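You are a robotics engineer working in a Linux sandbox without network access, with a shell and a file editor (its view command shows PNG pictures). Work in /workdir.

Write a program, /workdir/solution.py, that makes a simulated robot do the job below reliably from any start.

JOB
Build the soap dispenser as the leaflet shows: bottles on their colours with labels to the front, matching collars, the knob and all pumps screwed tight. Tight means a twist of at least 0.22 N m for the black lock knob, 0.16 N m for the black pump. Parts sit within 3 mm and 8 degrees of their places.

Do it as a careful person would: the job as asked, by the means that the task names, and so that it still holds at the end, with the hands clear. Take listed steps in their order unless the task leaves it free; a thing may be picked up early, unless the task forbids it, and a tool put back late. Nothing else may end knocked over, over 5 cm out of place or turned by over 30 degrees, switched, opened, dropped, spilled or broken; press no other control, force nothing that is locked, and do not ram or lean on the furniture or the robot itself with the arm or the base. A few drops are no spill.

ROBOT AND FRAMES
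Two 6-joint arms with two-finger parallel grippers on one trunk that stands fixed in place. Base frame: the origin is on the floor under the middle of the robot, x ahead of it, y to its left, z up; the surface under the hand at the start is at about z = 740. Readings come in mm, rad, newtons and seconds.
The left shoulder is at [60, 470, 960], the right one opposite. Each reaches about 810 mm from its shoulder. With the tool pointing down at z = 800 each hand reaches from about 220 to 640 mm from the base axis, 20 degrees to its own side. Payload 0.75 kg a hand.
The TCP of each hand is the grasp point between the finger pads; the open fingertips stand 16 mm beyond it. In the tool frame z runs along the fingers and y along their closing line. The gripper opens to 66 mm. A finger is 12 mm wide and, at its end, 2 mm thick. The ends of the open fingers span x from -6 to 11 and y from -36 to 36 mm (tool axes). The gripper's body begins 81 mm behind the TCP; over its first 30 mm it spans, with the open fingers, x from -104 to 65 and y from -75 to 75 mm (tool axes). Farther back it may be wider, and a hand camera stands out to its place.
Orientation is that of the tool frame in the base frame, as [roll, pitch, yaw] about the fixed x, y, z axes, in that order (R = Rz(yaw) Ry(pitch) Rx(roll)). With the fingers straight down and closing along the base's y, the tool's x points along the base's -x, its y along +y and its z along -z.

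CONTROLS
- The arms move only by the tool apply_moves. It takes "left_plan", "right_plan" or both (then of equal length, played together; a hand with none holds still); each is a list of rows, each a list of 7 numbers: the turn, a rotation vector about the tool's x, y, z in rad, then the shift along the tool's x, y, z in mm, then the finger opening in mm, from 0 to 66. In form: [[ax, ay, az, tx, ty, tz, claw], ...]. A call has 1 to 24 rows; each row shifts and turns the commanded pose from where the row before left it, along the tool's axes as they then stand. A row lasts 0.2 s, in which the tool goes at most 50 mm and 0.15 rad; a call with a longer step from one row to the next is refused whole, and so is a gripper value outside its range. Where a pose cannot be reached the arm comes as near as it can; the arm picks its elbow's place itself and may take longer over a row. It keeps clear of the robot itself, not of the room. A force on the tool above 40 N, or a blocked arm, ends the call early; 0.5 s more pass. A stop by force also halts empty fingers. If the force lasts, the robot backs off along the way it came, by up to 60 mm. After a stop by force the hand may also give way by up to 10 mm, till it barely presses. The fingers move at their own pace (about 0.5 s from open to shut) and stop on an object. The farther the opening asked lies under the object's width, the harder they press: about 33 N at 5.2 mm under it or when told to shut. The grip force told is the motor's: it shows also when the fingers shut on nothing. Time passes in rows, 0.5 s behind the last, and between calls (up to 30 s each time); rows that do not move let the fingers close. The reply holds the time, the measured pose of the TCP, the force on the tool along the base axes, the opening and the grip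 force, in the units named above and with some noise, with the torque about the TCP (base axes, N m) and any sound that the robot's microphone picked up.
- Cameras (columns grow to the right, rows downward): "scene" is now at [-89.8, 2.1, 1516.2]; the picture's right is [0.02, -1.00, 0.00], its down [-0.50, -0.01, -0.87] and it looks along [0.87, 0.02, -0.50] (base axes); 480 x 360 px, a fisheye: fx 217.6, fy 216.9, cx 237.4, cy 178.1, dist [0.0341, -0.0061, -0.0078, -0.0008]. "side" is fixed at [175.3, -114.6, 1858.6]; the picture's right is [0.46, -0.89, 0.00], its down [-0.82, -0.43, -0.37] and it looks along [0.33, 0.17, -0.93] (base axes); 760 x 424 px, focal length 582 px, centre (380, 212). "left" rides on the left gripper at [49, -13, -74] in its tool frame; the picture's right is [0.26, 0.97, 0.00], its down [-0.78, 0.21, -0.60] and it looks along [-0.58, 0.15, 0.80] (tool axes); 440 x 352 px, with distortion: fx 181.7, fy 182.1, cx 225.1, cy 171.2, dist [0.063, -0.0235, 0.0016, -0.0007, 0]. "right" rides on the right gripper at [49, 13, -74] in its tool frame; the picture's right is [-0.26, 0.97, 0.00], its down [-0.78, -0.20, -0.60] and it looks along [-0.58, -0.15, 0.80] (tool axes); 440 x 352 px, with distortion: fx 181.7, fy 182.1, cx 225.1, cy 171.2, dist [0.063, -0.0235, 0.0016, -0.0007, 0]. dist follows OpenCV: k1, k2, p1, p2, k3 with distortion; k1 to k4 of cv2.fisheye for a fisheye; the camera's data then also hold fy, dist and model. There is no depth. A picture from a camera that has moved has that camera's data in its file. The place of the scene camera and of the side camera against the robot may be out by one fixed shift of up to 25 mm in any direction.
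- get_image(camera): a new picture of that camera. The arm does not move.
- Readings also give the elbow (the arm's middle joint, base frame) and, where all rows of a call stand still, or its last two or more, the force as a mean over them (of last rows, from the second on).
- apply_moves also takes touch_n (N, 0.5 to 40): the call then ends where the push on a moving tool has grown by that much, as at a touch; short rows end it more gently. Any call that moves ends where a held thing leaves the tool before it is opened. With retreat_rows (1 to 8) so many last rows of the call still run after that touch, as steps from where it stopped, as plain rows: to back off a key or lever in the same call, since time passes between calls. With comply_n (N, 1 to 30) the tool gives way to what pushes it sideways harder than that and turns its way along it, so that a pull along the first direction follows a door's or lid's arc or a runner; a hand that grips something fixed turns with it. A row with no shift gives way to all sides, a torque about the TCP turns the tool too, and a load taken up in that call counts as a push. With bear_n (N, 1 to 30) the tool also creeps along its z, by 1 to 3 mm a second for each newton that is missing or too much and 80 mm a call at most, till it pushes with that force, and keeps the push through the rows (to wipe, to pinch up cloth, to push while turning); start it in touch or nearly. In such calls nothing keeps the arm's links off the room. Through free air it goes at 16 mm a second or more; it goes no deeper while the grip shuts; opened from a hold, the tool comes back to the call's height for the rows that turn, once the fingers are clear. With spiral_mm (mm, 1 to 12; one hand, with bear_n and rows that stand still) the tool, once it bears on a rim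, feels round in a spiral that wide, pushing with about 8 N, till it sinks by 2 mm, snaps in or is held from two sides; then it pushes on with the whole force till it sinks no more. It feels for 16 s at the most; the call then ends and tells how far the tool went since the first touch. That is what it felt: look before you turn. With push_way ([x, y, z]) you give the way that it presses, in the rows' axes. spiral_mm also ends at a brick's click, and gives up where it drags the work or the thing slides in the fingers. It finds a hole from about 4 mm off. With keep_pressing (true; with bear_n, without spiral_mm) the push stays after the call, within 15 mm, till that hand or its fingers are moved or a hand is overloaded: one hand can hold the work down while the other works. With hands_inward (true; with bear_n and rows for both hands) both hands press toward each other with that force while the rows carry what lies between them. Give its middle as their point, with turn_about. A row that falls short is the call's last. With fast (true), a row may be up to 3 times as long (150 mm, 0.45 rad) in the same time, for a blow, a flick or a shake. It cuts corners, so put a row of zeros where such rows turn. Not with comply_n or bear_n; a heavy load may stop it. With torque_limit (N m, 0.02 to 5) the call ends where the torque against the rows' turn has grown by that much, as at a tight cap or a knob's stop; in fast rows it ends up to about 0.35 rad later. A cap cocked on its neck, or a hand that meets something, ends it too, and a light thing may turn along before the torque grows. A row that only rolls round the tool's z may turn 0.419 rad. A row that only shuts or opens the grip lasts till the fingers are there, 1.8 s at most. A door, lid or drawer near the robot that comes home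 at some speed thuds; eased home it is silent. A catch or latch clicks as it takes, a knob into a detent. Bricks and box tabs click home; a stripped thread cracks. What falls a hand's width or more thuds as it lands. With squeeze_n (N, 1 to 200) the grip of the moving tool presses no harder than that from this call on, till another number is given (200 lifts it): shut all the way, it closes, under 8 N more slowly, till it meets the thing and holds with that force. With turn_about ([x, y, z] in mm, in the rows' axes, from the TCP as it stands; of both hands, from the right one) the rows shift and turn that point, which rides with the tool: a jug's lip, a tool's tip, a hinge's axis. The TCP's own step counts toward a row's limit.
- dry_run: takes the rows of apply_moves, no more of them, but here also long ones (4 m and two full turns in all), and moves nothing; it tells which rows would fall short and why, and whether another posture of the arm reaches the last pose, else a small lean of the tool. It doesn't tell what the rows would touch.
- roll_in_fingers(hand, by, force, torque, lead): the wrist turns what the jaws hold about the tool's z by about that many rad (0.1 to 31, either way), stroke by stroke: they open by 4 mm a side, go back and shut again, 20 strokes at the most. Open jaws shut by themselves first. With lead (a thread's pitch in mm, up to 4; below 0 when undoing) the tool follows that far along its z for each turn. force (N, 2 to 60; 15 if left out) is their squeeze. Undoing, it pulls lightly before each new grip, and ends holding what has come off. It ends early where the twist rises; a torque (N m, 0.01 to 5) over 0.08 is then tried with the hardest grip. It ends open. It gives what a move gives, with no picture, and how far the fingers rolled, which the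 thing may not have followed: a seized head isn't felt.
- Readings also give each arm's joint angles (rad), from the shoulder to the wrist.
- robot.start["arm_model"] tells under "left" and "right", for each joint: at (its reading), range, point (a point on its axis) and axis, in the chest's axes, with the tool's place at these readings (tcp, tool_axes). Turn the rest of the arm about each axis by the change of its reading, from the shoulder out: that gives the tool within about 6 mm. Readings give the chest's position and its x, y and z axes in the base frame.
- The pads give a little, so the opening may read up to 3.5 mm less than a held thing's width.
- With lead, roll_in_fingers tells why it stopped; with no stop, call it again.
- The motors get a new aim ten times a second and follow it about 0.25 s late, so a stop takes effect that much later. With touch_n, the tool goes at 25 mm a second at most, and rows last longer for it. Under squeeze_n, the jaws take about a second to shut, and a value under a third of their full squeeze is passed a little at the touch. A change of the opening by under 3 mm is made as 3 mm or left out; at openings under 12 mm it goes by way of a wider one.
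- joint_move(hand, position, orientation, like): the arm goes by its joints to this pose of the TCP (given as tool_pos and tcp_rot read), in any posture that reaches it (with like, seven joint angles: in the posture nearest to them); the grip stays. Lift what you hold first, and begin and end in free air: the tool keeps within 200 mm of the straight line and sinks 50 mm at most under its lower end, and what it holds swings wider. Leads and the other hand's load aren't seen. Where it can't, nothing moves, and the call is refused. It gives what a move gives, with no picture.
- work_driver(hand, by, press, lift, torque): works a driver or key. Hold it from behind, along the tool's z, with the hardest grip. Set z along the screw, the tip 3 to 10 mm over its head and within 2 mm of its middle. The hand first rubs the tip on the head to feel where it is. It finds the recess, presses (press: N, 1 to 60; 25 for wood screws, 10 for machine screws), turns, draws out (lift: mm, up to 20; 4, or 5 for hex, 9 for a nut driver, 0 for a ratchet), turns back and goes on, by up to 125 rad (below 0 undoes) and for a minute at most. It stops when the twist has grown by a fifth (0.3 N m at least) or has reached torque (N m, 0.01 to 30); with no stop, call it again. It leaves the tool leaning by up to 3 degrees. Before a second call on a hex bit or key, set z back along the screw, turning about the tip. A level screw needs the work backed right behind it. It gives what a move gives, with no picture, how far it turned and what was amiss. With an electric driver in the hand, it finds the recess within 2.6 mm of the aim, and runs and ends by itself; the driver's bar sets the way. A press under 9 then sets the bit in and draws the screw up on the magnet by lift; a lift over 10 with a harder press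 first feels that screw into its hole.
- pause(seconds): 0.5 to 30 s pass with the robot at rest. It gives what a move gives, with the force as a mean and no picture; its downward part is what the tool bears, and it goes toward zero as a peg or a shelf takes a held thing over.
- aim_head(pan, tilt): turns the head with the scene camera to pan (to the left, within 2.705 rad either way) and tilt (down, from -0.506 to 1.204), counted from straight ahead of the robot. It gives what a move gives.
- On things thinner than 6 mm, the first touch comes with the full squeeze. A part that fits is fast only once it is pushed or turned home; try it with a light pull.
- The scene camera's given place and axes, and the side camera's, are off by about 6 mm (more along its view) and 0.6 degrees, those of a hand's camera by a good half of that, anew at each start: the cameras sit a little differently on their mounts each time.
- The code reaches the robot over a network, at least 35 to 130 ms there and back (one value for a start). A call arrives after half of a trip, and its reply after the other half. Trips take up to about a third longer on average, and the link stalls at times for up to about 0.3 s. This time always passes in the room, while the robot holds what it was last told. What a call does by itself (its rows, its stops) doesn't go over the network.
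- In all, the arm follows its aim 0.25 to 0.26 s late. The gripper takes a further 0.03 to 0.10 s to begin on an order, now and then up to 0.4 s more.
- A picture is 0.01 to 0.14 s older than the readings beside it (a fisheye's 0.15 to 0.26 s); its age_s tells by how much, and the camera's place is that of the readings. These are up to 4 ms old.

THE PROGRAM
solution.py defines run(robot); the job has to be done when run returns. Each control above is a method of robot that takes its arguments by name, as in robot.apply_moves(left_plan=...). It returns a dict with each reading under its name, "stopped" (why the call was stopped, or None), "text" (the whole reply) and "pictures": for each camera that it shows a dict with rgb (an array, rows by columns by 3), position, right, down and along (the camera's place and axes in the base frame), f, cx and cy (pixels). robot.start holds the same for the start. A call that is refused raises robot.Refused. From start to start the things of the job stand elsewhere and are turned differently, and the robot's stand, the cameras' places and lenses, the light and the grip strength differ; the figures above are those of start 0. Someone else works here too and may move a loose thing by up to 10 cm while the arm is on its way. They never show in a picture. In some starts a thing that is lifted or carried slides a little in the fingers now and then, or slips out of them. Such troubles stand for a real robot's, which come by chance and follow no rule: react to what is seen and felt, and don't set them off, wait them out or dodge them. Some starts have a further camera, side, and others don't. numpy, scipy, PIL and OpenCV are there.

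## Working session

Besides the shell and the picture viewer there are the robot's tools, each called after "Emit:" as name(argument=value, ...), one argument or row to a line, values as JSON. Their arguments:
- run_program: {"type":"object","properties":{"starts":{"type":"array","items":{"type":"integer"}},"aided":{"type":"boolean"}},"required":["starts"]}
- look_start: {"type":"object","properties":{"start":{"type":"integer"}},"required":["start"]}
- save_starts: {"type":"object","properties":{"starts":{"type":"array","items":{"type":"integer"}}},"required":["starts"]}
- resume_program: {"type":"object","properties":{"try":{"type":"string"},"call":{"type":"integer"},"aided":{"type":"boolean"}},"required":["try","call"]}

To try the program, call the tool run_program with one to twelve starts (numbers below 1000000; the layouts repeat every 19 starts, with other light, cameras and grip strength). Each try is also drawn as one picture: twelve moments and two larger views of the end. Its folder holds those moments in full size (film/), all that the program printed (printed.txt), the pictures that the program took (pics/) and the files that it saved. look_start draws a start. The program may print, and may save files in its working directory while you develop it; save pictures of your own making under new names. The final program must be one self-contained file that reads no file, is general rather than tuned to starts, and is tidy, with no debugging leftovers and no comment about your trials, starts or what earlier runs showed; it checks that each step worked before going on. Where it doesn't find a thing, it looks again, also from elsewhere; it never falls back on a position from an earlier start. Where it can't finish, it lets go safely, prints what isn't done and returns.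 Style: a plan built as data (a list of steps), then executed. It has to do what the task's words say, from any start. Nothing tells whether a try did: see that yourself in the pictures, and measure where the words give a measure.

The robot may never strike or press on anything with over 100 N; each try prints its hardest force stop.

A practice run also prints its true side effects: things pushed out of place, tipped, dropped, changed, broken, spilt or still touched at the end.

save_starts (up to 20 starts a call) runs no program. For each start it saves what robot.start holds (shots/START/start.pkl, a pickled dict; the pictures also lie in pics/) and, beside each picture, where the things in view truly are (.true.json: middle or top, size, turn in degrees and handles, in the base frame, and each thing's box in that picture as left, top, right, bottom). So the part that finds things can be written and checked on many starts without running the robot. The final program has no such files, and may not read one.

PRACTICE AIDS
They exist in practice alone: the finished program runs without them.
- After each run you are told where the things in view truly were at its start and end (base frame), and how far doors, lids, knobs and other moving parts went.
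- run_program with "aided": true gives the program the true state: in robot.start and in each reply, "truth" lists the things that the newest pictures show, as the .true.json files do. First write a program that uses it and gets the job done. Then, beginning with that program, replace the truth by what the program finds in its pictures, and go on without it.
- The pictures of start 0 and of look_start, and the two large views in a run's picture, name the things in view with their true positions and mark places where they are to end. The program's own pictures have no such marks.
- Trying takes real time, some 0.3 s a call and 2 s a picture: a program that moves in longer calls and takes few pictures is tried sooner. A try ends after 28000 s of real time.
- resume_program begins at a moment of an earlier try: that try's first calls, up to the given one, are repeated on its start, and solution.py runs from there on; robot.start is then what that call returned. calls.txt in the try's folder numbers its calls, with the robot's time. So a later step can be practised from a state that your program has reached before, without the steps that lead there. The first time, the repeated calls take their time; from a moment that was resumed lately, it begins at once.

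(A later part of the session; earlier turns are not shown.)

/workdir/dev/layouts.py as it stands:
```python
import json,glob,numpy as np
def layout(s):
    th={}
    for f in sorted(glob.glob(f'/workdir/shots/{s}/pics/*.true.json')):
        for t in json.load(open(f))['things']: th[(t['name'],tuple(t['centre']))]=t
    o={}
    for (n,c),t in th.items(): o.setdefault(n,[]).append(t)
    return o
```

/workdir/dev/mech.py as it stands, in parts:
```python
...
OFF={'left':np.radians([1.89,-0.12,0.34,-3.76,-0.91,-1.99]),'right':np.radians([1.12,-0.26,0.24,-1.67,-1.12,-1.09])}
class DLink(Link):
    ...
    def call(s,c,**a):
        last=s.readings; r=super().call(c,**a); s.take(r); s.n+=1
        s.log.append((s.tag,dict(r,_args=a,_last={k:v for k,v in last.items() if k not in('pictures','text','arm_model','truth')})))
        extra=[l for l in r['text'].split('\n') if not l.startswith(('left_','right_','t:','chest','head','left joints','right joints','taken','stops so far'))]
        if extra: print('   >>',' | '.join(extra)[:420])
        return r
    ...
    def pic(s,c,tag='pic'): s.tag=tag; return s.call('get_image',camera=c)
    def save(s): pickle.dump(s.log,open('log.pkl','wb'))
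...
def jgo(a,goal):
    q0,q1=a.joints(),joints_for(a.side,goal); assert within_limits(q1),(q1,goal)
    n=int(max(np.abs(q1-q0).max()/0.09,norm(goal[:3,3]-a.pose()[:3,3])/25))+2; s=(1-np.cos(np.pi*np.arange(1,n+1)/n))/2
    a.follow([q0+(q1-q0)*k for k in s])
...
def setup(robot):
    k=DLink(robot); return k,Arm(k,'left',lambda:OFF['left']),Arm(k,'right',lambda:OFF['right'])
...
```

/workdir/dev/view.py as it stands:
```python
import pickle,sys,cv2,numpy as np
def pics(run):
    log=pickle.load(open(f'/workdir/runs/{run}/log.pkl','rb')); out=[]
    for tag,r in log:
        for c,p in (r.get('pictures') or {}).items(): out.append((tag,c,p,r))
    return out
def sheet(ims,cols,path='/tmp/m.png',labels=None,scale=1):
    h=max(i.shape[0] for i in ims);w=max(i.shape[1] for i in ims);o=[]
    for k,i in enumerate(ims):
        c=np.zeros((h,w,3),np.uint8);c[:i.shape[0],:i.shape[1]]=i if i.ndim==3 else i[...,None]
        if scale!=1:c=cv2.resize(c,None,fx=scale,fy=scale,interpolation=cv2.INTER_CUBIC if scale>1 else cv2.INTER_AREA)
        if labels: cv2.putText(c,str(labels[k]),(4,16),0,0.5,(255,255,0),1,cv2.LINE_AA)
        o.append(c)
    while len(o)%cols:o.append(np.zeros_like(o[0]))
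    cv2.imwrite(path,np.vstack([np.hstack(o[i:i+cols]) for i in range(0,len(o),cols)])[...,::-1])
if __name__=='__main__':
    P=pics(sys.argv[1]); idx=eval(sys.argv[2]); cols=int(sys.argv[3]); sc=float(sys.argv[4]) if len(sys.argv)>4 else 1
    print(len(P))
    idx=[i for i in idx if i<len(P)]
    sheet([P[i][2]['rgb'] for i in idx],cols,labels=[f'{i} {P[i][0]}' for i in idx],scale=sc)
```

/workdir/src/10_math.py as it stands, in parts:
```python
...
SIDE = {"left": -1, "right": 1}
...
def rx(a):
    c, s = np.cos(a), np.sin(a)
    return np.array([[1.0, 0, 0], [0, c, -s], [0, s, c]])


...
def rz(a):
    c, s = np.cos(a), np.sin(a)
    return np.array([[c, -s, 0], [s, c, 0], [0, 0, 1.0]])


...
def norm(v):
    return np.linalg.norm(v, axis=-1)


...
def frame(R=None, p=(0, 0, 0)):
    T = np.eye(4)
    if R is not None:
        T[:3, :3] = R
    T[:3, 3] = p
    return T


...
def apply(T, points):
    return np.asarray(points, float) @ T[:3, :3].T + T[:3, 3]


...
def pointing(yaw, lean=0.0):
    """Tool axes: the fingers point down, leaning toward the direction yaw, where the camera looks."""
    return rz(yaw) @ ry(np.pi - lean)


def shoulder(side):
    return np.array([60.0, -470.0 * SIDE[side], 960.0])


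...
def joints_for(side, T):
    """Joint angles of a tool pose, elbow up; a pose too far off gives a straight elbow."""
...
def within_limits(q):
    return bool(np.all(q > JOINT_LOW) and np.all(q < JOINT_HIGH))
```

View /tmp/m.png

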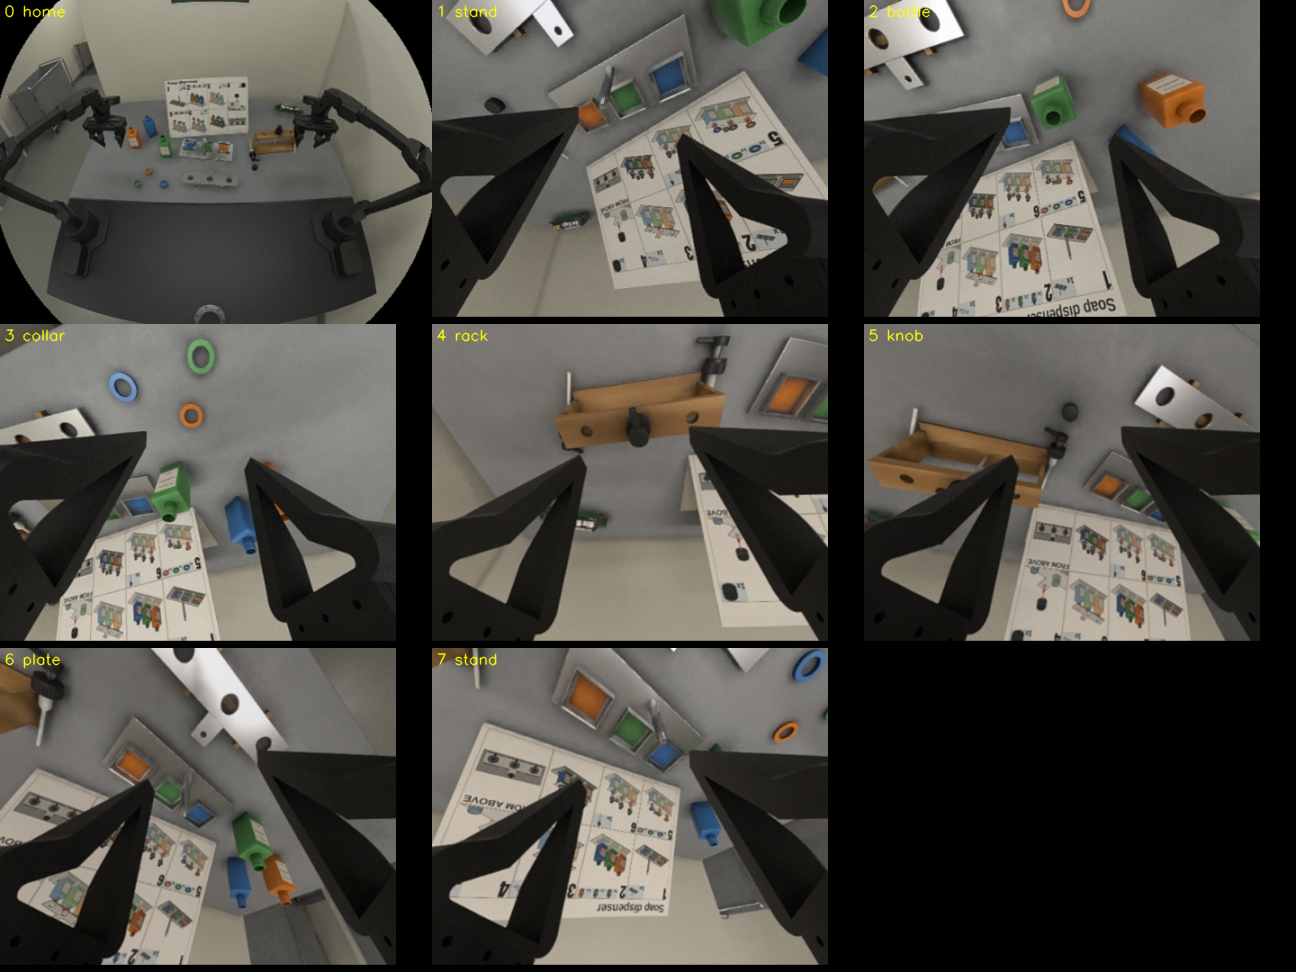

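```bash
cd /workdir/dev; python3 view.py 020_start4 "[3,4,5,6,15,16,17,18,20]" 3 0.98; cp /tmp/m.png /tmp/a.png; python3 - <<'E'
from view import *
for r in ['010_start4','011_start4','012_start4','013_start4','014_start4','015_start4','016_start4','017_start4','004_start4','003_start4','002_start10']:
    P=pics(r); print(r,len(P),' '.join(f'{i}:{t}:{c[0]}' for i,(t,c,p,_) in enumerate(P)))
E
```

```text
22
010_start4 23 0:pic:s 1:pic:s 2:pic:s 3:over:l 4:pic:s 5:near:l 6:pic:s 7:pre:l 8:held:l 9:pic:s 10:over:l 11:pic:s 12:near:l 13:pic:s 14:pre:l 15:held:l 16:pic:s 17:over:l 18:pic:s 19:near:l 20:pic:s 21:done:l 22:pic:s
011_start4 11 0:pic:s 1:pic:s 2:pic:s 3:near:l 4:pic:s 5:pic:s 6:near:r 7:pic:s 8:near:l 9:done:l 10:pic:s
012_start4 7 0:pic:s 1:pic:s 2:pre:r 3:pre:r 4:held:r 5:over:r 6:pic:s
013_start4 13 0:pic:s 1:pic:s 2:pre:r 3:pre:r 4:held:r 5:over:r 6:pic:s 7:near:r 8:down:r 9:down:r 10:placed:r 11:pre:r 12:over:r
014_start4 16 0:pic:s 1:pic:s 2:pre:r 3:held:r 4:pre:r 5:held:r 6:pre:r 7:held:r 8:pre:r 9:held:r 10:pre:r 11:held:r 12:pre:r 13:held:r 14:pre:r 15:held:r
015_start4 8 0:pic:s 1:pic:s 2:held:r 3:over:r 4:pic:s 5:near:r 6:down:r 7:placed:r
016_start4 7 0:pic:s 1:pic:s 2:pre:r 3:over:r 4:near:r 5:down:r 6:on:r
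017_start4 3 0:pic:s 1:pic:s 2:pic:r
004_start4 58 0:start:s 1:start:r 2:start:l 3:start:s 4:pic:s 5:pump:r 6:pump:r 7:pump:r 8:pump:r 9:pump:r 10:pump:r 11:pump:r 12:pump:r 13:pump:r 14:pump:r 15:pump:r 16:pump:r 17:pump:r 18:pump:r 19:pump:r 20:pump:r 21:knob:r 22:knob:r 23:knob:r 24:knob:r 25:knob:r 26:plate:r 27:plate:r 28:plate:r 29:plate:r 30:plate:r 31:post:r 32:post:r 33:post:r 34:post:r 35:post:r 36:post:r 37:post:r 38:post:r 39:post:r 40:finger:l 41:finger:l 42:claw0:r 43:claw30:r 44:finger:l 45:bottle:l 46:bottle:l 47:bottle:l 48:bottle:l 49:bottle:l 50:bottle:l 51:bottle:l 52:collar:l 53:collar:l 54:collar:l 55:collar:l 56:claw30:l 57:claw0:l
003_start4 57 0:start:s 1:start:r 2:start:l 3:start:s 4:pic:s 5:cal:r 6:cal:r 7:cal:r 8:cal:r 9:cal:r 10:cal:r 11:cal:r 12:cal:r 13:cal:r 14:cal:r 15:cal:r 16:cal:r 17:cal:r 18:cal:r 19:cal:r 20:cal:r 21:cal:r 22:cal:r 23:cal:r 24:cal:r 25:cal:r 26:cal:r 27:cal:r 28:cal:r 29:cal:r 30:cal:r 31:cal:l 32:cal:l 33:cal:l 34:cal:l 35:cal:l 36:cal:l 37:cal:l 38:cal:l 39:cal:l 40:cal:l 41:cal:l 42:cal:l 43:cal:l 44:cal:l 45:cal:l 46:cal:l 47:cal:l 48:cal:l 49:cal:l 50:cal:l 51:cal:l 52:cal:l 53:cal:l 54:cal:l 55:cal:l 56:cal:l
002_start10 42 0:start:s 1:start:r 2:start:l 3:start:s 4:pic:s 5:pic:s 6:pic:l 7:pic:r 8:stand:r 9:stand:r 10:stand:r 11:stand:r 12:stand:r 13:stand:r 14:stand:r 15:stand:r 16:plate:r 17:plate:r 18:plate:r 19:plate:r 20:knob:r 21:knob:r 22:pump:r 23:pump:r 24:pump:r 25:pump:r 26:pump:r 27:pump:r 28:pump:r 29:bottle:l 30:bottle:l 31:bottle:l 32:bottle:l 33:bottle:l 34:collar:l 35:collar:l 36:collar:l 37:claw:l 38:claw:l 39:claw:l 40:claw:l 41:claw:l
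```

View /tmp/a.png

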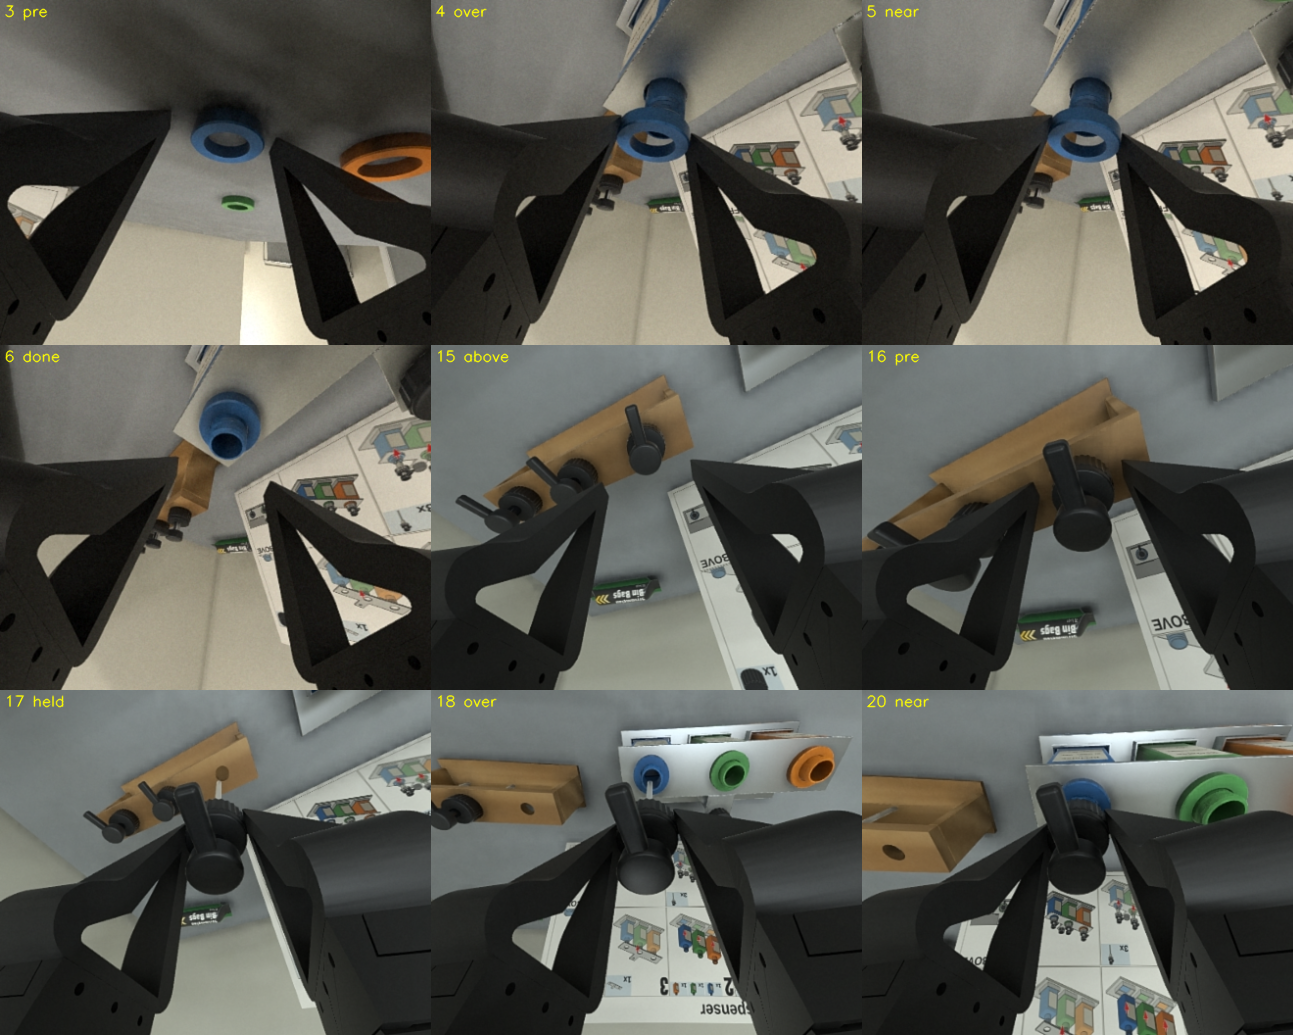

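```bash
cd /workdir/dev; python3 - <<'E'
from view import *
ims=[];lab=[]
for r,ii in [('010_start4',[7,8,10,12,21]),('015_start4',[2,3,5,7]),('016_start4',[2,3,4])]:
    P=pics(r)
    for i in ii: ims.append(P[i][2]['rgb']); lab.append(f'{r[:3]} {i} {P[i][0]}')
sheet(ims,3,labels=lab,scale=0.98)
p=P[2][2]; print({k:v for k,v in p.items() if k!='rgb'})
E
```

```text
{'position': array([ 249.7, -246.7,  818. ]), 'right': array([-0.5452,  0.8347,  0.078 ]), 'down': array([0.5815, 0.3095, 0.7524]), 'along': array([ 0.6038,  0.4556, -0.6541]), 'f': 181.7, 'cx': 225.1, 'cy': 171.2, 'fy': 182.1, 'dist': array([ 0.063 , -0.0235,  0.0016, -0.0007,  0.    ]), 'model': 'radial', 'age_s': 0.022}
```

View /tmp/m.png

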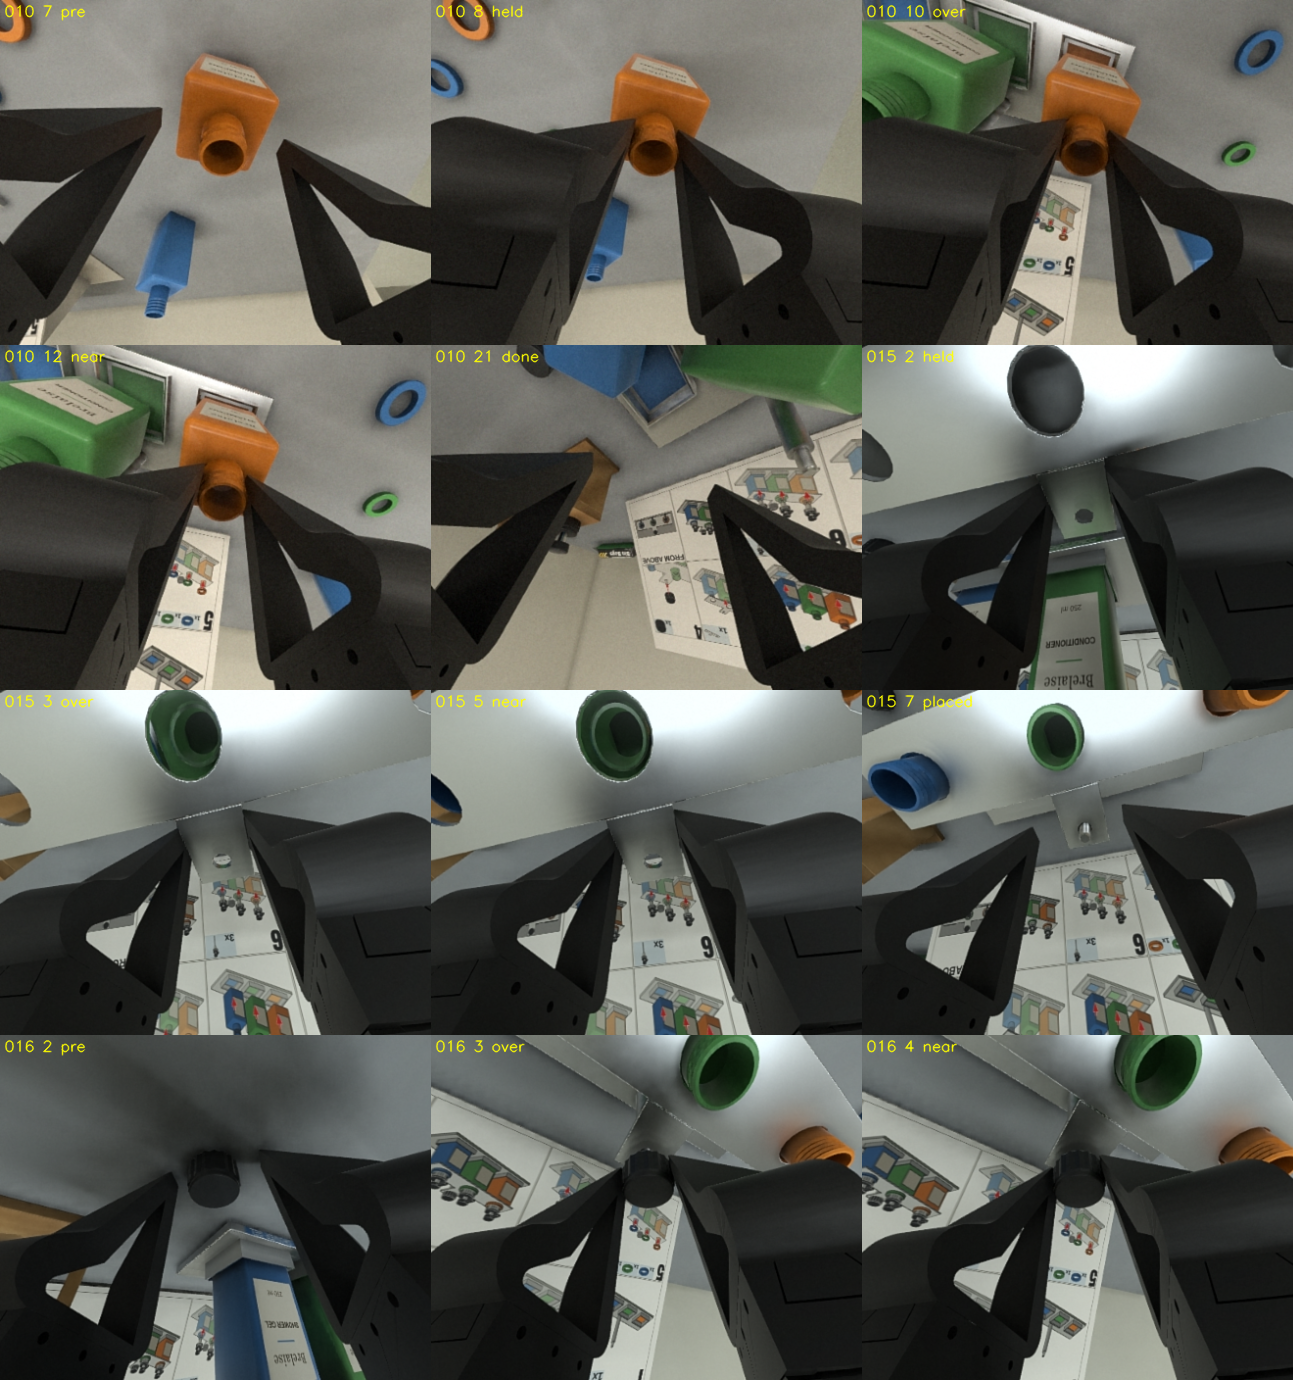

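```bash
cd /workdir/dev; cat > /tmp/r.py <<'E'
exec(open('/workdir/src/10_math.py').read())
import sys; sys.path.insert(0,'/workdir/dev')
from layouts import layout
for s in range(19):
    L=layout(s); t=L['dispenser stand'][0]; S=frame(rz(np.radians(t['yaw'])),[*t['centre'][:2],740])
    pts=apply(S,[[0,39.5,0],[-85,-15.5,0],[0,-15.5,0],[85,-15.5,0]])
    rad=lambda P:np.array([[norm((p-shoulder(a))[:2]) for a in('left','right')] for p in P])
    r=rad(pts)
    best=min(((rad(pts+[45*np.cos(a),45*np.sin(a),0]).min(1)[1:].max(),a) for a in np.linspace(0,6.28,64)))
    r2=rad(pts+[45*np.cos(best[1]),45*np.sin(best[1]),0]).min(1)
    rest=L.get('oak plate rest',[{'centre':[0,0],'yaw':0}])[0]
    print(s,t['centre'][:2],t['yaw'],' '.join(f"{'LR'[x.argmin()]}{x.min():.0f}/{x.max():.0f}" for x in r),'| slid',np.round(r2),'dir',round(np.degrees(best[1])),'rest',rest['centre'][:2],rest['yaw'])
E
python3 /tmp/r.py; grep -l "slide\|move_both" m*.py e*.py; for r in 005 006 007 009 010 011 017; do echo $r; tail -5 ../runs/${r}_start4/printed.txt | cut -c1-220; done
```

```text
0 [512.0, 19.0] 83.0 L608/644 R609/705 L651/675 L603/745 | slid [564. 602. 606. 558.] dir 143 rest [337.0, 2.0] -94.0
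1 [455.0, -144.0] 82.0 R486/705 R465/806 R523/740 R587/679 | slid [441. 421. 478. 542.] dir 223 rest [254.0, -157.0] -93.0
2 [407.0, -165.0] -96.0 R490/747 R519/646 R452/715 R392/787 | slid [445. 474. 407. 348.] dir 228 rest [220.0, -215.0] -86.0
3 [475.0, -101.0] -106.0 R577/737 R622/644 R547/694 R476/750 | slid [533. 577. 502. 432.] dir 228 rest [267.0, -52.0] -71.0
4 [407.0, -18.0] -85.0 R597/620 L518/626 R559/591 R499/667 | slid [555. 515. 518. 456.] dir 211 rest [190.0, -9.0] -87.0
5 [443.0, -40.0] -99.0 R598/667 L570/642 R568/627 R497/690 | slid [569. 539. 541. 468.] dir 177 rest [258.0, -58.0] -80.0
6 [481.0, -41.0] -98.0 R625/692 L596/663 R592/651 R525/712 | slid [595. 563. 564. 494.] dir 177 rest [261.0, -97.0] -105.0
7 [481.0, -57.0] -95.0 R616/702 L604/648 R580/664 R517/729 | slid [596. 564. 563. 496.] dir 160 rest [304.0, 1.0] -100.0
8 [389.0, -99.0] -87.0 R524/676 R550/575 R485/650 R427/728 | slid [480. 505. 440. 383.] dir 234 rest [225.0, -93.0] -92.0
9 [409.0, -41.0] 102.0 R523/605 R517/704 R565/625 L548/621 | slid [489. 478. 529. 531.] dir 194 rest [207.0, -93.0] -95.0
10 [435.0, -26.0] -87.0 R609/645 L544/636 R571/613 R511/686 | slid [569. 529. 533. 470.] dir 200 rest [259.0, -60.0] -85.0
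11 [479.0, -132.0] -84.0 R572/753 R577/652 R525/726 R483/802 | slid [528. 532. 481. 440.] dir 228 rest [258.0, -176.0] -77.0
12 [490.0, -27.0] -91.0 R645/684 L585/672 R607/647 R547/713 | slid [604. 567. 567. 505.] dir 200 rest [303.0, 51.0] -88.0
13 [501.0, -40.0] -102.0 R639/706 L613/681 R607/662 R538/717 | slid [607. 580. 579. 506.] dir 177 rest [292.0, -22.0] -87.0
14 [512.0, -39.0] -86.0 R655/706 L605/671 R613/671 R561/741 | slid [618. 579. 577. 522.] dir 188 rest [287.0, -9.0] -95.0
15 [473.0, -81.0] 88.0 R540/665 R523/766 R578/698 L636/641 | slid [546. 520. 581. 591.] dir 131 rest [240.0, -119.0] -81.0
16 [473.0, -94.0] -104.0 R581/730 R624/635 R550/687 R480/745 | slid [537. 579. 505. 436.] dir 228 rest [272.0, -60.0] -95.0
17 [538.0, -5.0] -96.0 R693/705 L611/725 R657/662 R593/719 | slid [648. 607. 612. 548.] dir 223 rest [346.0, 18.0] -84.0
18 [519.0, -20.0] 70.0 R627/636 R575/727 R650/685 L652/727 | slid [599. 543. 619. 617.] dir 177 rest [309.0, 1.0] -90.0
m1.py
005
  TRUTH green conditioner bottle [444.0, 225.0, 830.0] -72.0 2 [765.0, 894.0] 
lower [452.17 220.25 870.63] F [0.0, -0.6, 2.4] M [0.1, 0.14, 0.0] w 23.0 24.0
    stopped in row 3 (left hand): the force on the tool changed by as much as was asked; the commanded pose now lies on the row's line, as far along as the tool got
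touch [451.83 219.8  858.77] F [-0.6, 0.3, -0.7] M [-0.17, -0.2, 0.04] w 23.0 24.4
  TRUTH green conditioner bottle [451.0, 220.0, 803.0] -73.0 0 [740.0, 867.0] 
006
    ~~~~^^^^^^^^^^^^^^^^^^^^^^^^
  File "solution.py", line 69, in to
    R2,p2=fk(h,ik(h,R,np.array(p,float))-OFF[h]); r=s.go(h,R2,p2,verbose=False,**kw)
               ~~~~~~~~~~~~~~~~~~~~~~~~~^~~~~~~
TypeError: unsupported operand type(s) for -: 'NoneType' and 'float'
007
  TRUTH dispenser stand [357.0, -69.0, 807.0] -98.0 4 [740.0, 875.0] 
drag [377.47 -98.52 814.2 ] F [15.5, 14.6, 1.6] M [-1.04, 0.94, -0.18] w 15.2 24.2
  TRUTH dispenser stand [337.0, -87.0, 807.0] -102.0 4 [740.0, 875.0] 
relax [383.05 -99.92 809.42] F [0.6, -7.4, 0.8] M [-0.63, 0.83, -0.19] w 14.4 23.8
  TRUTH dispenser stand [342.0, -88.0, 804.0] -102.0 0 [740.0, 868.0] 
009
                                                     ~~~~~~~~~~~~~^^^^
AssertionError: (array([ 1. ,  1. ,  0.4, -0. ,  1.8,  1.1]), array([[ -1. ,  -0.1,   0. , 362.1],
       [ -0.1,   1. ,   0. , -29.3],
       [ -0. ,   0. ,  -1. , 916. ],
       [  0. ,   0. ,   0. ,   1. ]]))
010
   >> the left tool went since the first touch: [5.3, -4.7, 0.5]
spiral #107 [ 370.9 -117.6  886. ] F [-4.4, 8.2, 6.4] Mz 0.0 w 22.6
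blue shower [377.0, -121.0, 830.0] yaw -92.0 tilt 7 z [762.0, 897.0]
END blue shower [292.0, -92.0, 786.0] yaw -137.0 tilt 95 z [752.0, 820.0] 110
calls 114
011
  align orange sham [355.0, 56.0, 835.0] yaw -85.0 tilt 1 z [772.0, 899.0] err [-0.4 -0.6  0.5] 0.0
down #102 [350.2  56.6 873.9] F [-1.2, 0.5, 9.1] Mz -0.04 w 23.0
orange sham [353.0, 55.0, 813.0] yaw -85.0 tilt 0 z [750.0, 877.0]
END orange sham [353.0, 55.0, 813.0] yaw -85.0 tilt 0 z [750.0, 877.0] 105
calls 108
017
   >> stopped in row 1 (right hand): the held thing left the tool; the commanded pose is now the measured one
7 miss [0.6 1.9 2.9] w 0.0 F [0.8, -1.3, 8.4] M [15. 13. -1.] knob [411.0, -49.0, 868.0] yaw -139.0 tilt 0 z [859.0, 878.0] stand [372.0, -48.0, 804.0] yaw -91.0 tilt 0 z [74 36 353.8
   >> stopped in row 6 (right hand): the torque grew by the amount asked; the commanded pose is now the measured one
8 miss [ 6.7 -3.2 16.7] w 16.8 F [-2.3, -2.7, -2.2] M [ 12. -23.   6.] knob [415.0, -62.0, 868.0] yaw -162.0 tilt 0 z [859.0, 877.0] stand [376.0, -59.0, 804.0] yaw -95.0 tilt 0 z [74 40 361.3
knob [415.0, -62.0, 868.0] yaw -162.0 tilt 0 z [859.0, 877.0] stand [376.0, -59.0, 804.0] yaw -95.0 tilt 0 z [740.0, 868.0] lock plate [380.0, -58.0, 852.0] yaw -95.0 tilt 0 z [850.0, 854.0]
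```

```bash
cd /workdir/dev; python3 - <<'E'
from view import *
from layouts import layout
import pickle
ims=[];lab=[]
for s in range(19):
    st=pickle.load(open(f'/workdir/shots/{s}/start.pkl','rb')); p=st['pictures']['scene']
    ims.append(p['rgb'][165:320,115:365]); lab.append(s)
sheet(ims,4,labels=lab,scale=1.3)
names=set();z=set()
for s in list(range(38))+[55]:
    L=layout(s); names|=set(L); z|={L['dispenser stand'][0]['foot_top_z'][0]}
print(names,z)
for s in range(19):
    L=layout(s); print(s,[(t['centre'],t['yaw'],t['tilt']) for t in L.get('black pump',[])],[(t['centre'][:2],t['yaw']) for n in L if 'rack' in n for t in L[n]])
E
```

```text
{'oak plate rest', 'leaflet', 'dispenser stand', 'blue collar', 'blue shower gel bottle', 'orange collar', 'green collar', 'black pump', 'orange shampoo bottle', 'lock plate', 'black lock knob', 'oak pump rack', 'green conditioner bottle'} {740.0}
0 [([511.0, -213.0, 754.0], -90.0, 90), ([526.0, -326.0, 823.0], -76.0, 0), ([557.0, -442.0, 758.0], -105.0, 90)] []
1 [([581.0, -411.0, 823.0], -110.0, 0), ([568.0, -484.0, 823.0], -94.0, 0), ([534.0, -632.0, 754.0], -116.0, 90)] []
2 [([435.0, -421.0, 823.0], -114.0, 0), ([418.0, -494.0, 823.0], -98.0, 0), ([401.0, -565.0, 823.0], -90.0, 0)] [([426.0, -495.0], -104.0)]
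3 [([522.0, -363.0, 823.0], -110.0, 0), ([509.0, -436.0, 823.0], -94.0, 0), ([483.0, -552.0, 754.0], 6.0, 90)] [([518.0, -437.0], -100.0)]
4 [([411.0, -274.0, 823.0], -100.0, 0), ([411.0, -348.0, 823.0], -84.0, 0), ([411.0, -421.0, 823.0], -76.0, 0)] [([420.0, -347.0], -90.0)]
5 [([553.0, -316.0, 823.0], -109.0, 0), ([540.0, -390.0, 823.0], -93.0, 0), ([523.0, -535.0, 754.0], 40.0, 90)] [([549.0, -390.0], -99.0)]
6 [([500.0, -300.0, 823.0], -107.0, 0), ([490.0, -374.0, 823.0], -91.0, 0), ([467.0, -513.0, 754.0], 8.0, 90)] [([499.0, -374.0], -97.0)]
7 [([487.0, -306.0, 823.0], -128.0, 0), ([452.0, -371.0, 823.0], -112.0, 0), ([417.0, -436.0, 823.0], -104.0, 0)] [([460.0, -375.0], -118.0)]
8 [([458.0, -276.0, 749.0], -125.0, 83), ([446.0, -397.0, 823.0], -81.0, 0), ([450.0, -470.0, 823.0], -73.0, 0)] [([454.0, -395.0], -87.0)]
9 [([431.0, -280.0, 823.0], -79.0, 0), ([457.0, -350.0, 823.0], -63.0, 0), ([517.0, -503.0, 754.0], -116.0, 90)] [([465.0, -346.0], -69.0)]
10 [([431.0, -313.0, 823.0], -110.0, 0), ([417.0, -386.0, 823.0], -94.0, 0), ([405.0, -458.0, 823.0], -86.0, 0)] [([426.0, -387.0], -100.0)]
11 [([463.0, -356.0, 823.0], -86.0, 0), ([481.0, -428.0, 823.0], -70.0, 0), ([502.0, -637.0, 754.0], -115.0, 90)] [([489.0, -425.0], -76.0)]
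12 [([637.0, -264.0, 823.0], -127.0, 0), ([603.0, -331.0, 823.0], -111.0, 0), ([531.0, -460.0, 754.0], -131.0, 90)] [([611.0, -334.0], -117.0)]
13 [([454.0, -306.0, 823.0], -88.0, 0), ([469.0, -379.0, 823.0], -72.0, 0), ([485.0, -451.0, 823.0], -64.0, 0)] [([478.0, -377.0], -78.0)]
14 [([502.0, -275.0, 823.0], -114.0, 0), ([484.0, -347.0, 823.0], -98.0, 0), ([474.0, -487.0, 754.0], 44.0, 90)] [([493.0, -348.0], -104.0)]
15 [([469.0, -313.0, 754.0], -91.0, 90), ([454.0, -432.0, 823.0], -83.0, 0), ([456.0, -505.0, 823.0], -75.0, 0)] []
16 [([518.0, -303.0, 823.0], -108.0, 0), ([507.0, -377.0, 823.0], -92.0, 0), ([497.0, -449.0, 823.0], -84.0, 0)] [([516.0, -377.0], -98.0)]
17 [([502.0, -224.0, 823.0], -95.0, 0), ([508.0, -299.0, 823.0], -79.0, 0), ([536.0, -473.0, 754.0], -114.0, 90)] [([517.0, -297.0], -85.0)]
18 [([634.0, -253.0, 823.0], -119.0, 0), ([610.0, -324.0, 823.0], -103.0, 0), ([573.0, -459.0, 754.0], -103.0, 90)] [([618.0, -326.0], -109.0)]
```

View /tmp/m.png

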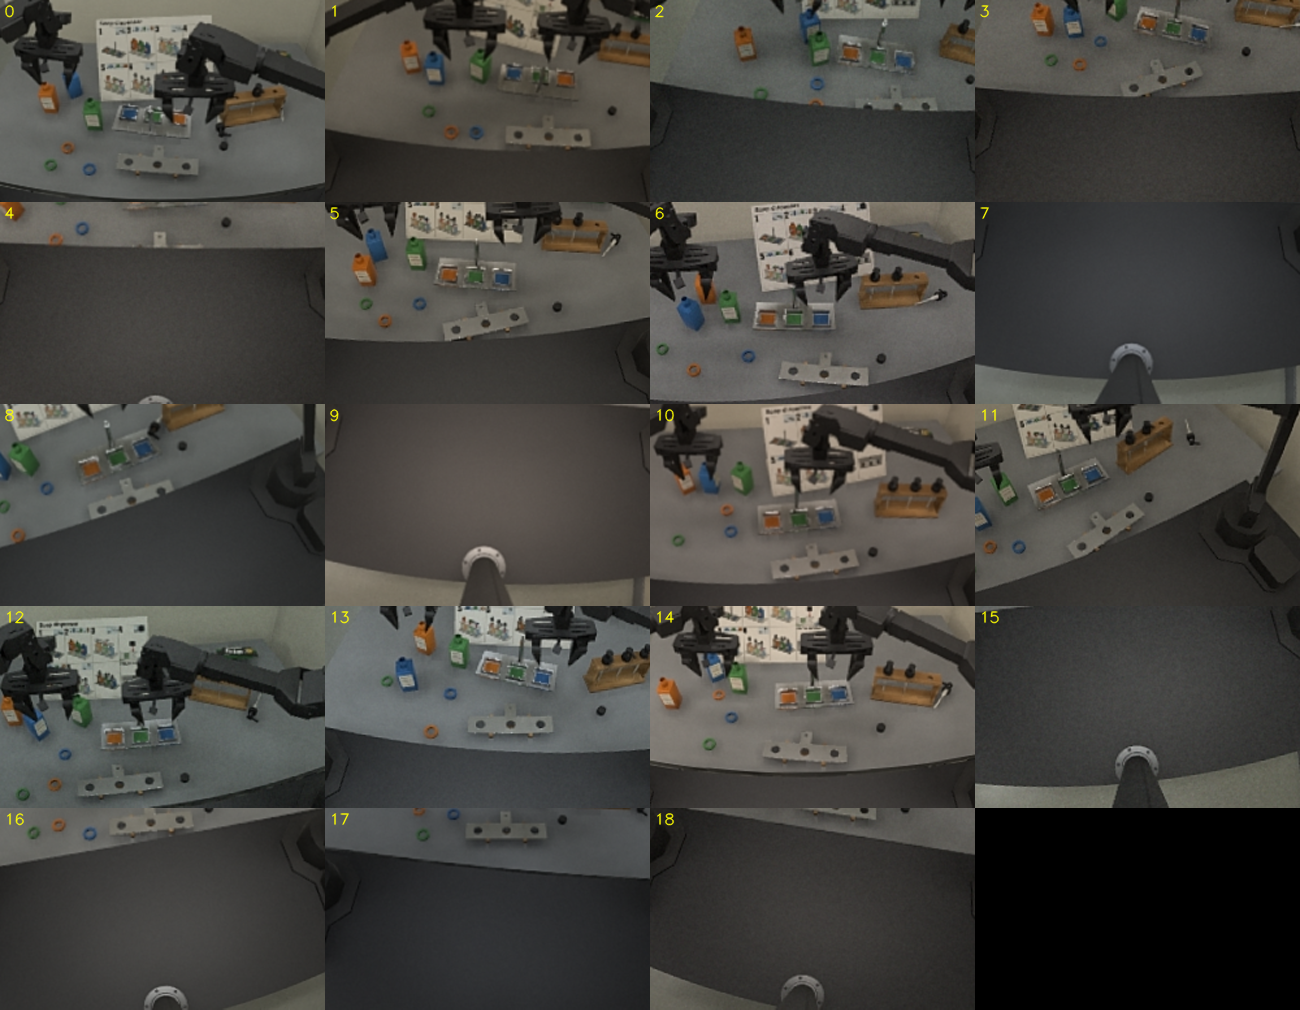

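```bash
cd /workdir; cat > dev/c3.py <<'E'
VIEWS=[(300,-480,1010,0.1,0,0),(480,-480,1020,1.3,0,0),(330,-200,1010,0.5,0,0.35),(270,-60,1000,-0.3,0,-0.3),(400,-150,1030,2.0,0.2,0)]
def view_pose(side,v):
    s=SIDE[side]; return frame(pointing(s*v[3],v[4])@rx(s*v[5]),[v[0],s*v[1],v[2]])
def park(side): return frame(pointing(0.6*SIDE[side]),[230,-640*SIDE[side],1060])
def run(robot):
    OFF['left']*=0; OFF['right']*=0
    k,L,R=setup(robot); k.log.append(('start',dict(robot.start)))
    try:
        k.call('aim_head',pan=0,tilt=0.95)
        jgo(L,park('left')); jgo(R,park('right')); k.call('pause',seconds=0.5); k.pic('scene','wide')
        for a in(L,R):
            for v in VIEWS: jgo(a,view_pose(a.side,v)); k.pic(a.side,'view')
            if a is L: jgo(a,park(a.side))
    finally: k.save()
E
cat src/10_math.py src/20_motion.py dev/mech.py dev/c3.py > solution.py; python3 - <<'E'
exec(open('/workdir/solution.py').read())
np.set_printoptions(precision=2)
for v in VIEWS:
    q=joints_for('right',view_pose('right',v)); print(q,within_limits(q),joints_for('left',view_pose('left',v))-q)
print(joints_for('right',park('right')))
import sys; sys.path.insert(0,'dev')
from layouts import layout
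for s in range(38):
    L=layout(s)
    if 'leaflet' in L: print(s,L['leaflet'],L['dispenser stand'][0]['centre'],L['dispenser stand'][0]['yaw'])
E
```

```text
[-0.04 -0.38  2.12  0.    1.4  -0.14] True [0. 0. 0. 0. 0. 0.]
[-0.02  0.21  1.43  0.    1.5  -1.32] True [0. 0. 0. 0. 0. 0.]
[ 0.95  0.17  1.56 -0.31  1.57  0.47] True [0. 0. 0. 0. 0. 0.]
[1.07 0.16 1.59 0.07 1.09 1.35] True [0. 0. 0. 0. 0. 0.]
[ 0.67  0.34  1.23  0.19  1.53 -1.33] True [0. 0. 0. 0. 0. 0.]
[-0.79 -0.39  1.97  0.    1.57 -1.39]
2 [{'name': 'leaflet', 'centre': [654.0, -109.0, 873.0], 'size': [420.0, 193.0, 265.0], 'yaw': -84.0, 'tilt': 0, 'foot_top_z': [740.0, 1005.0], 'box': [449, 8, 651, 242]}] [407.0, -165.0, 804.0] -96.0
3 [{'name': 'leaflet', 'centre': [713.0, 4.0, 873.0], 'size': [420.0, 193.0, 265.0], 'yaw': -91.0, 'tilt': 0, 'foot_top_z': [740.0, 1005.0], 'box': [434, 112, 534, 274]}] [475.0, -101.0, 804.0] -106.0
4 [{'name': 'leaflet', 'centre': [619.0, -77.0, 873.0], 'size': [420.0, 193.0, 265.0], 'yaw': -87.0, 'tilt': 0, 'foot_top_z': [740.0, 1005.0], 'box': [318, 244, 535, 424]}] [407.0, -18.0, 804.0] -85.0
5 [{'name': 'leaflet', 'centre': [692.0, -12.0, 873.0], 'size': [420.0, 193.0, 265.0], 'yaw': -97.0, 'tilt': 0, 'foot_top_z': [740.0, 1005.0], 'box': [400, 140, 500, 279]}] [443.0, -40.0, 804.0] -99.0
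6 [{'name': 'leaflet', 'centre': [715.0, -144.0, 873.0], 'size': [420.0, 193.0, 265.0], 'yaw': -86.0, 'tilt': 0, 'foot_top_z': [740.0, 1005.0], 'box': [435, 82, 621, 282]}] [481.0, -41.0, 804.0] -98.0
8 [{'name': 'leaflet', 'centre': [684.0, -1.0, 873.0], 'size': [420.0, 193.0, 265.0], 'yaw': -85.0, 'tilt': 0, 'foot_top_z': [740.0, 1005.0], 'box': [448, 97, 544, 283]}] [389.0, -99.0, 804.0] -87.0
9 [{'name': 'leaflet', 'centre': [687.0, 20.0, 873.0], 'size': [420.0, 193.0, 265.0], 'yaw': -94.0, 'tilt': 0, 'foot_top_z': [740.0, 1005.0], 'box': [348, 294, 592, 418]}] [409.0, -41.0, 804.0] 102.0
10 [{'name': 'leaflet', 'centre': [653.0, -139.0, 873.0], 'size': [420.0, 193.0, 265.0], 'yaw': -81.0, 'tilt': 0, 'foot_top_z': [740.0, 1005.0], 'box': [197, 272, 412, 357]}] [435.0, -26.0, 804.0] -87.0
11 [{'name': 'leaflet', 'centre': [730.0, -239.0, 873.0], 'size': [420.0, 193.0, 265.0], 'yaw': -95.0, 'tilt': 0, 'foot_top_z': [740.0, 1005.0], 'box': [478, 143, 572, 304]}] [479.0, -132.0, 804.0] -84.0
13 [{'name': 'leaflet', 'centre': [711.0, -23.0, 873.0], 'size': [420.0, 193.0, 265.0], 'yaw': -91.0, 'tilt': 0, 'foot_top_z': [740.0, 1005.0], 'box': [245, 282, 454, 373]}] [501.0, -40.0, 804.0] -102.0
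19 [{'name': 'leaflet', 'centre': [719.0, 13.0, 873.0], 'size': [420.0, 193.0, 265.0], 'yaw': -85.0, 'tilt': 0, 'foot_top_z': [740.0, 1005.0], 'box': [371, 73, 560, 255]}] [512.0, 20.0, 804.0] 83.0
21 [{'name': 'leaflet', 'centre': [654.0, -109.0, 873.0], 'size': [420.0, 193.0, 265.0], 'yaw': -84.0, 'tilt': 0, 'foot_top_z': [740.0, 1005.0], 'box': [358, 0, 643, 191]}] [407.0, -165.0, 804.0] -96.0
22 [{'name': 'leaflet', 'centre': [713.0, 4.0, 873.0], 'size': [420.0, 193.0, 265.0], 'yaw': -91.0, 'tilt': 0, 'foot_top_z': [740.0, 1005.0], 'box': [428, 4, 588, 218]}] [475.0, -101.0, 804.0] -106.0
23 [{'name': 'leaflet', 'centre': [619.0, -77.0, 873.0], 'size': [420.0, 193.0, 265.0], 'yaw': -87.0, 'tilt': 0, 'foot_top_z': [740.0, 1005.0], 'box': [135, 235, 378, 402]}] [407.0, -18.0, 804.0] -85.0
24 [{'name': 'leaflet', 'centre': [692.0, -12.0, 873.0], 'size': [420.0, 193.0, 265.0], 'yaw': -97.0, 'tilt': 0, 'foot_top_z': [740.0, 1005.0], 'box': [244, 28, 425, 153]}] [443.0, -40.0, 804.0] -99.0
25 [{'name': 'leaflet', 'centre': [715.0, -144.0, 873.0], 'size': [420.0, 193.0, 265.0], 'yaw': -86.0, 'tilt': 0, 'foot_top_z': [740.0, 1005.0], 'box': [80, 285, 377, 424]}] [481.0, -41.0, 804.0] -98.0
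27 [{'name': 'leaflet', 'centre': [684.0, -1.0, 873.0], 'size': [420.0, 193.0, 265.0], 'yaw': -85.0, 'tilt': 0, 'foot_top_z': [740.0, 1005.0], 'box': [227, 273, 450, 422]}] [389.0, -99.0, 804.0] -87.0
28 [{'name': 'leaflet', 'centre': [687.0, 20.0, 873.0], 'size': [420.0, 193.0, 265.0], 'yaw': -94.0, 'tilt': 0, 'foot_top_z': [740.0, 1005.0], 'box': [267, 0, 488, 179]}] [409.0, -41.0, 804.0] 102.0
29 [{'name': 'leaflet', 'centre': [653.0, -139.0, 873.0], 'size': [420.0, 193.0, 265.0], 'yaw': -81.0, 'tilt': 0, 'foot_top_z': [740.0, 1005.0], 'box': [253, 305, 460, 424]}] [435.0, -26.0, 804.0] -87.0
31 [{'name': 'leaflet', 'centre': [770.0, 120.0, 873.0], 'size': [420.0, 193.0, 265.0], 'yaw': -93.0, 'tilt': 0, 'foot_top_z': [740.0, 1005.0], 'box': [237, 57, 388, 191]}] [490.0, -27.0, 804.0] -91.0
34 [{'name': 'leaflet', 'centre': [691.0, -48.0, 873.0], 'size': [420.0, 193.0, 265.0], 'yaw': -85.0, 'tilt': 0, 'foot_top_z': [740.0, 1005.0], 'box': [379, 0, 629, 230]}] [473.0, -81.0, 804.0] 88.0
35 [{'name': 'leaflet', 'centre': [698.0, -58.0, 873.0], 'size': [420.0, 193.0, 265.0], 'yaw': -85.0, 'tilt': 0, 'foot_top_z': [740.0, 1005.0], 'box': [355, 0, 625, 209]}] [473.0, -94.0, 804.0] -104.0
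```

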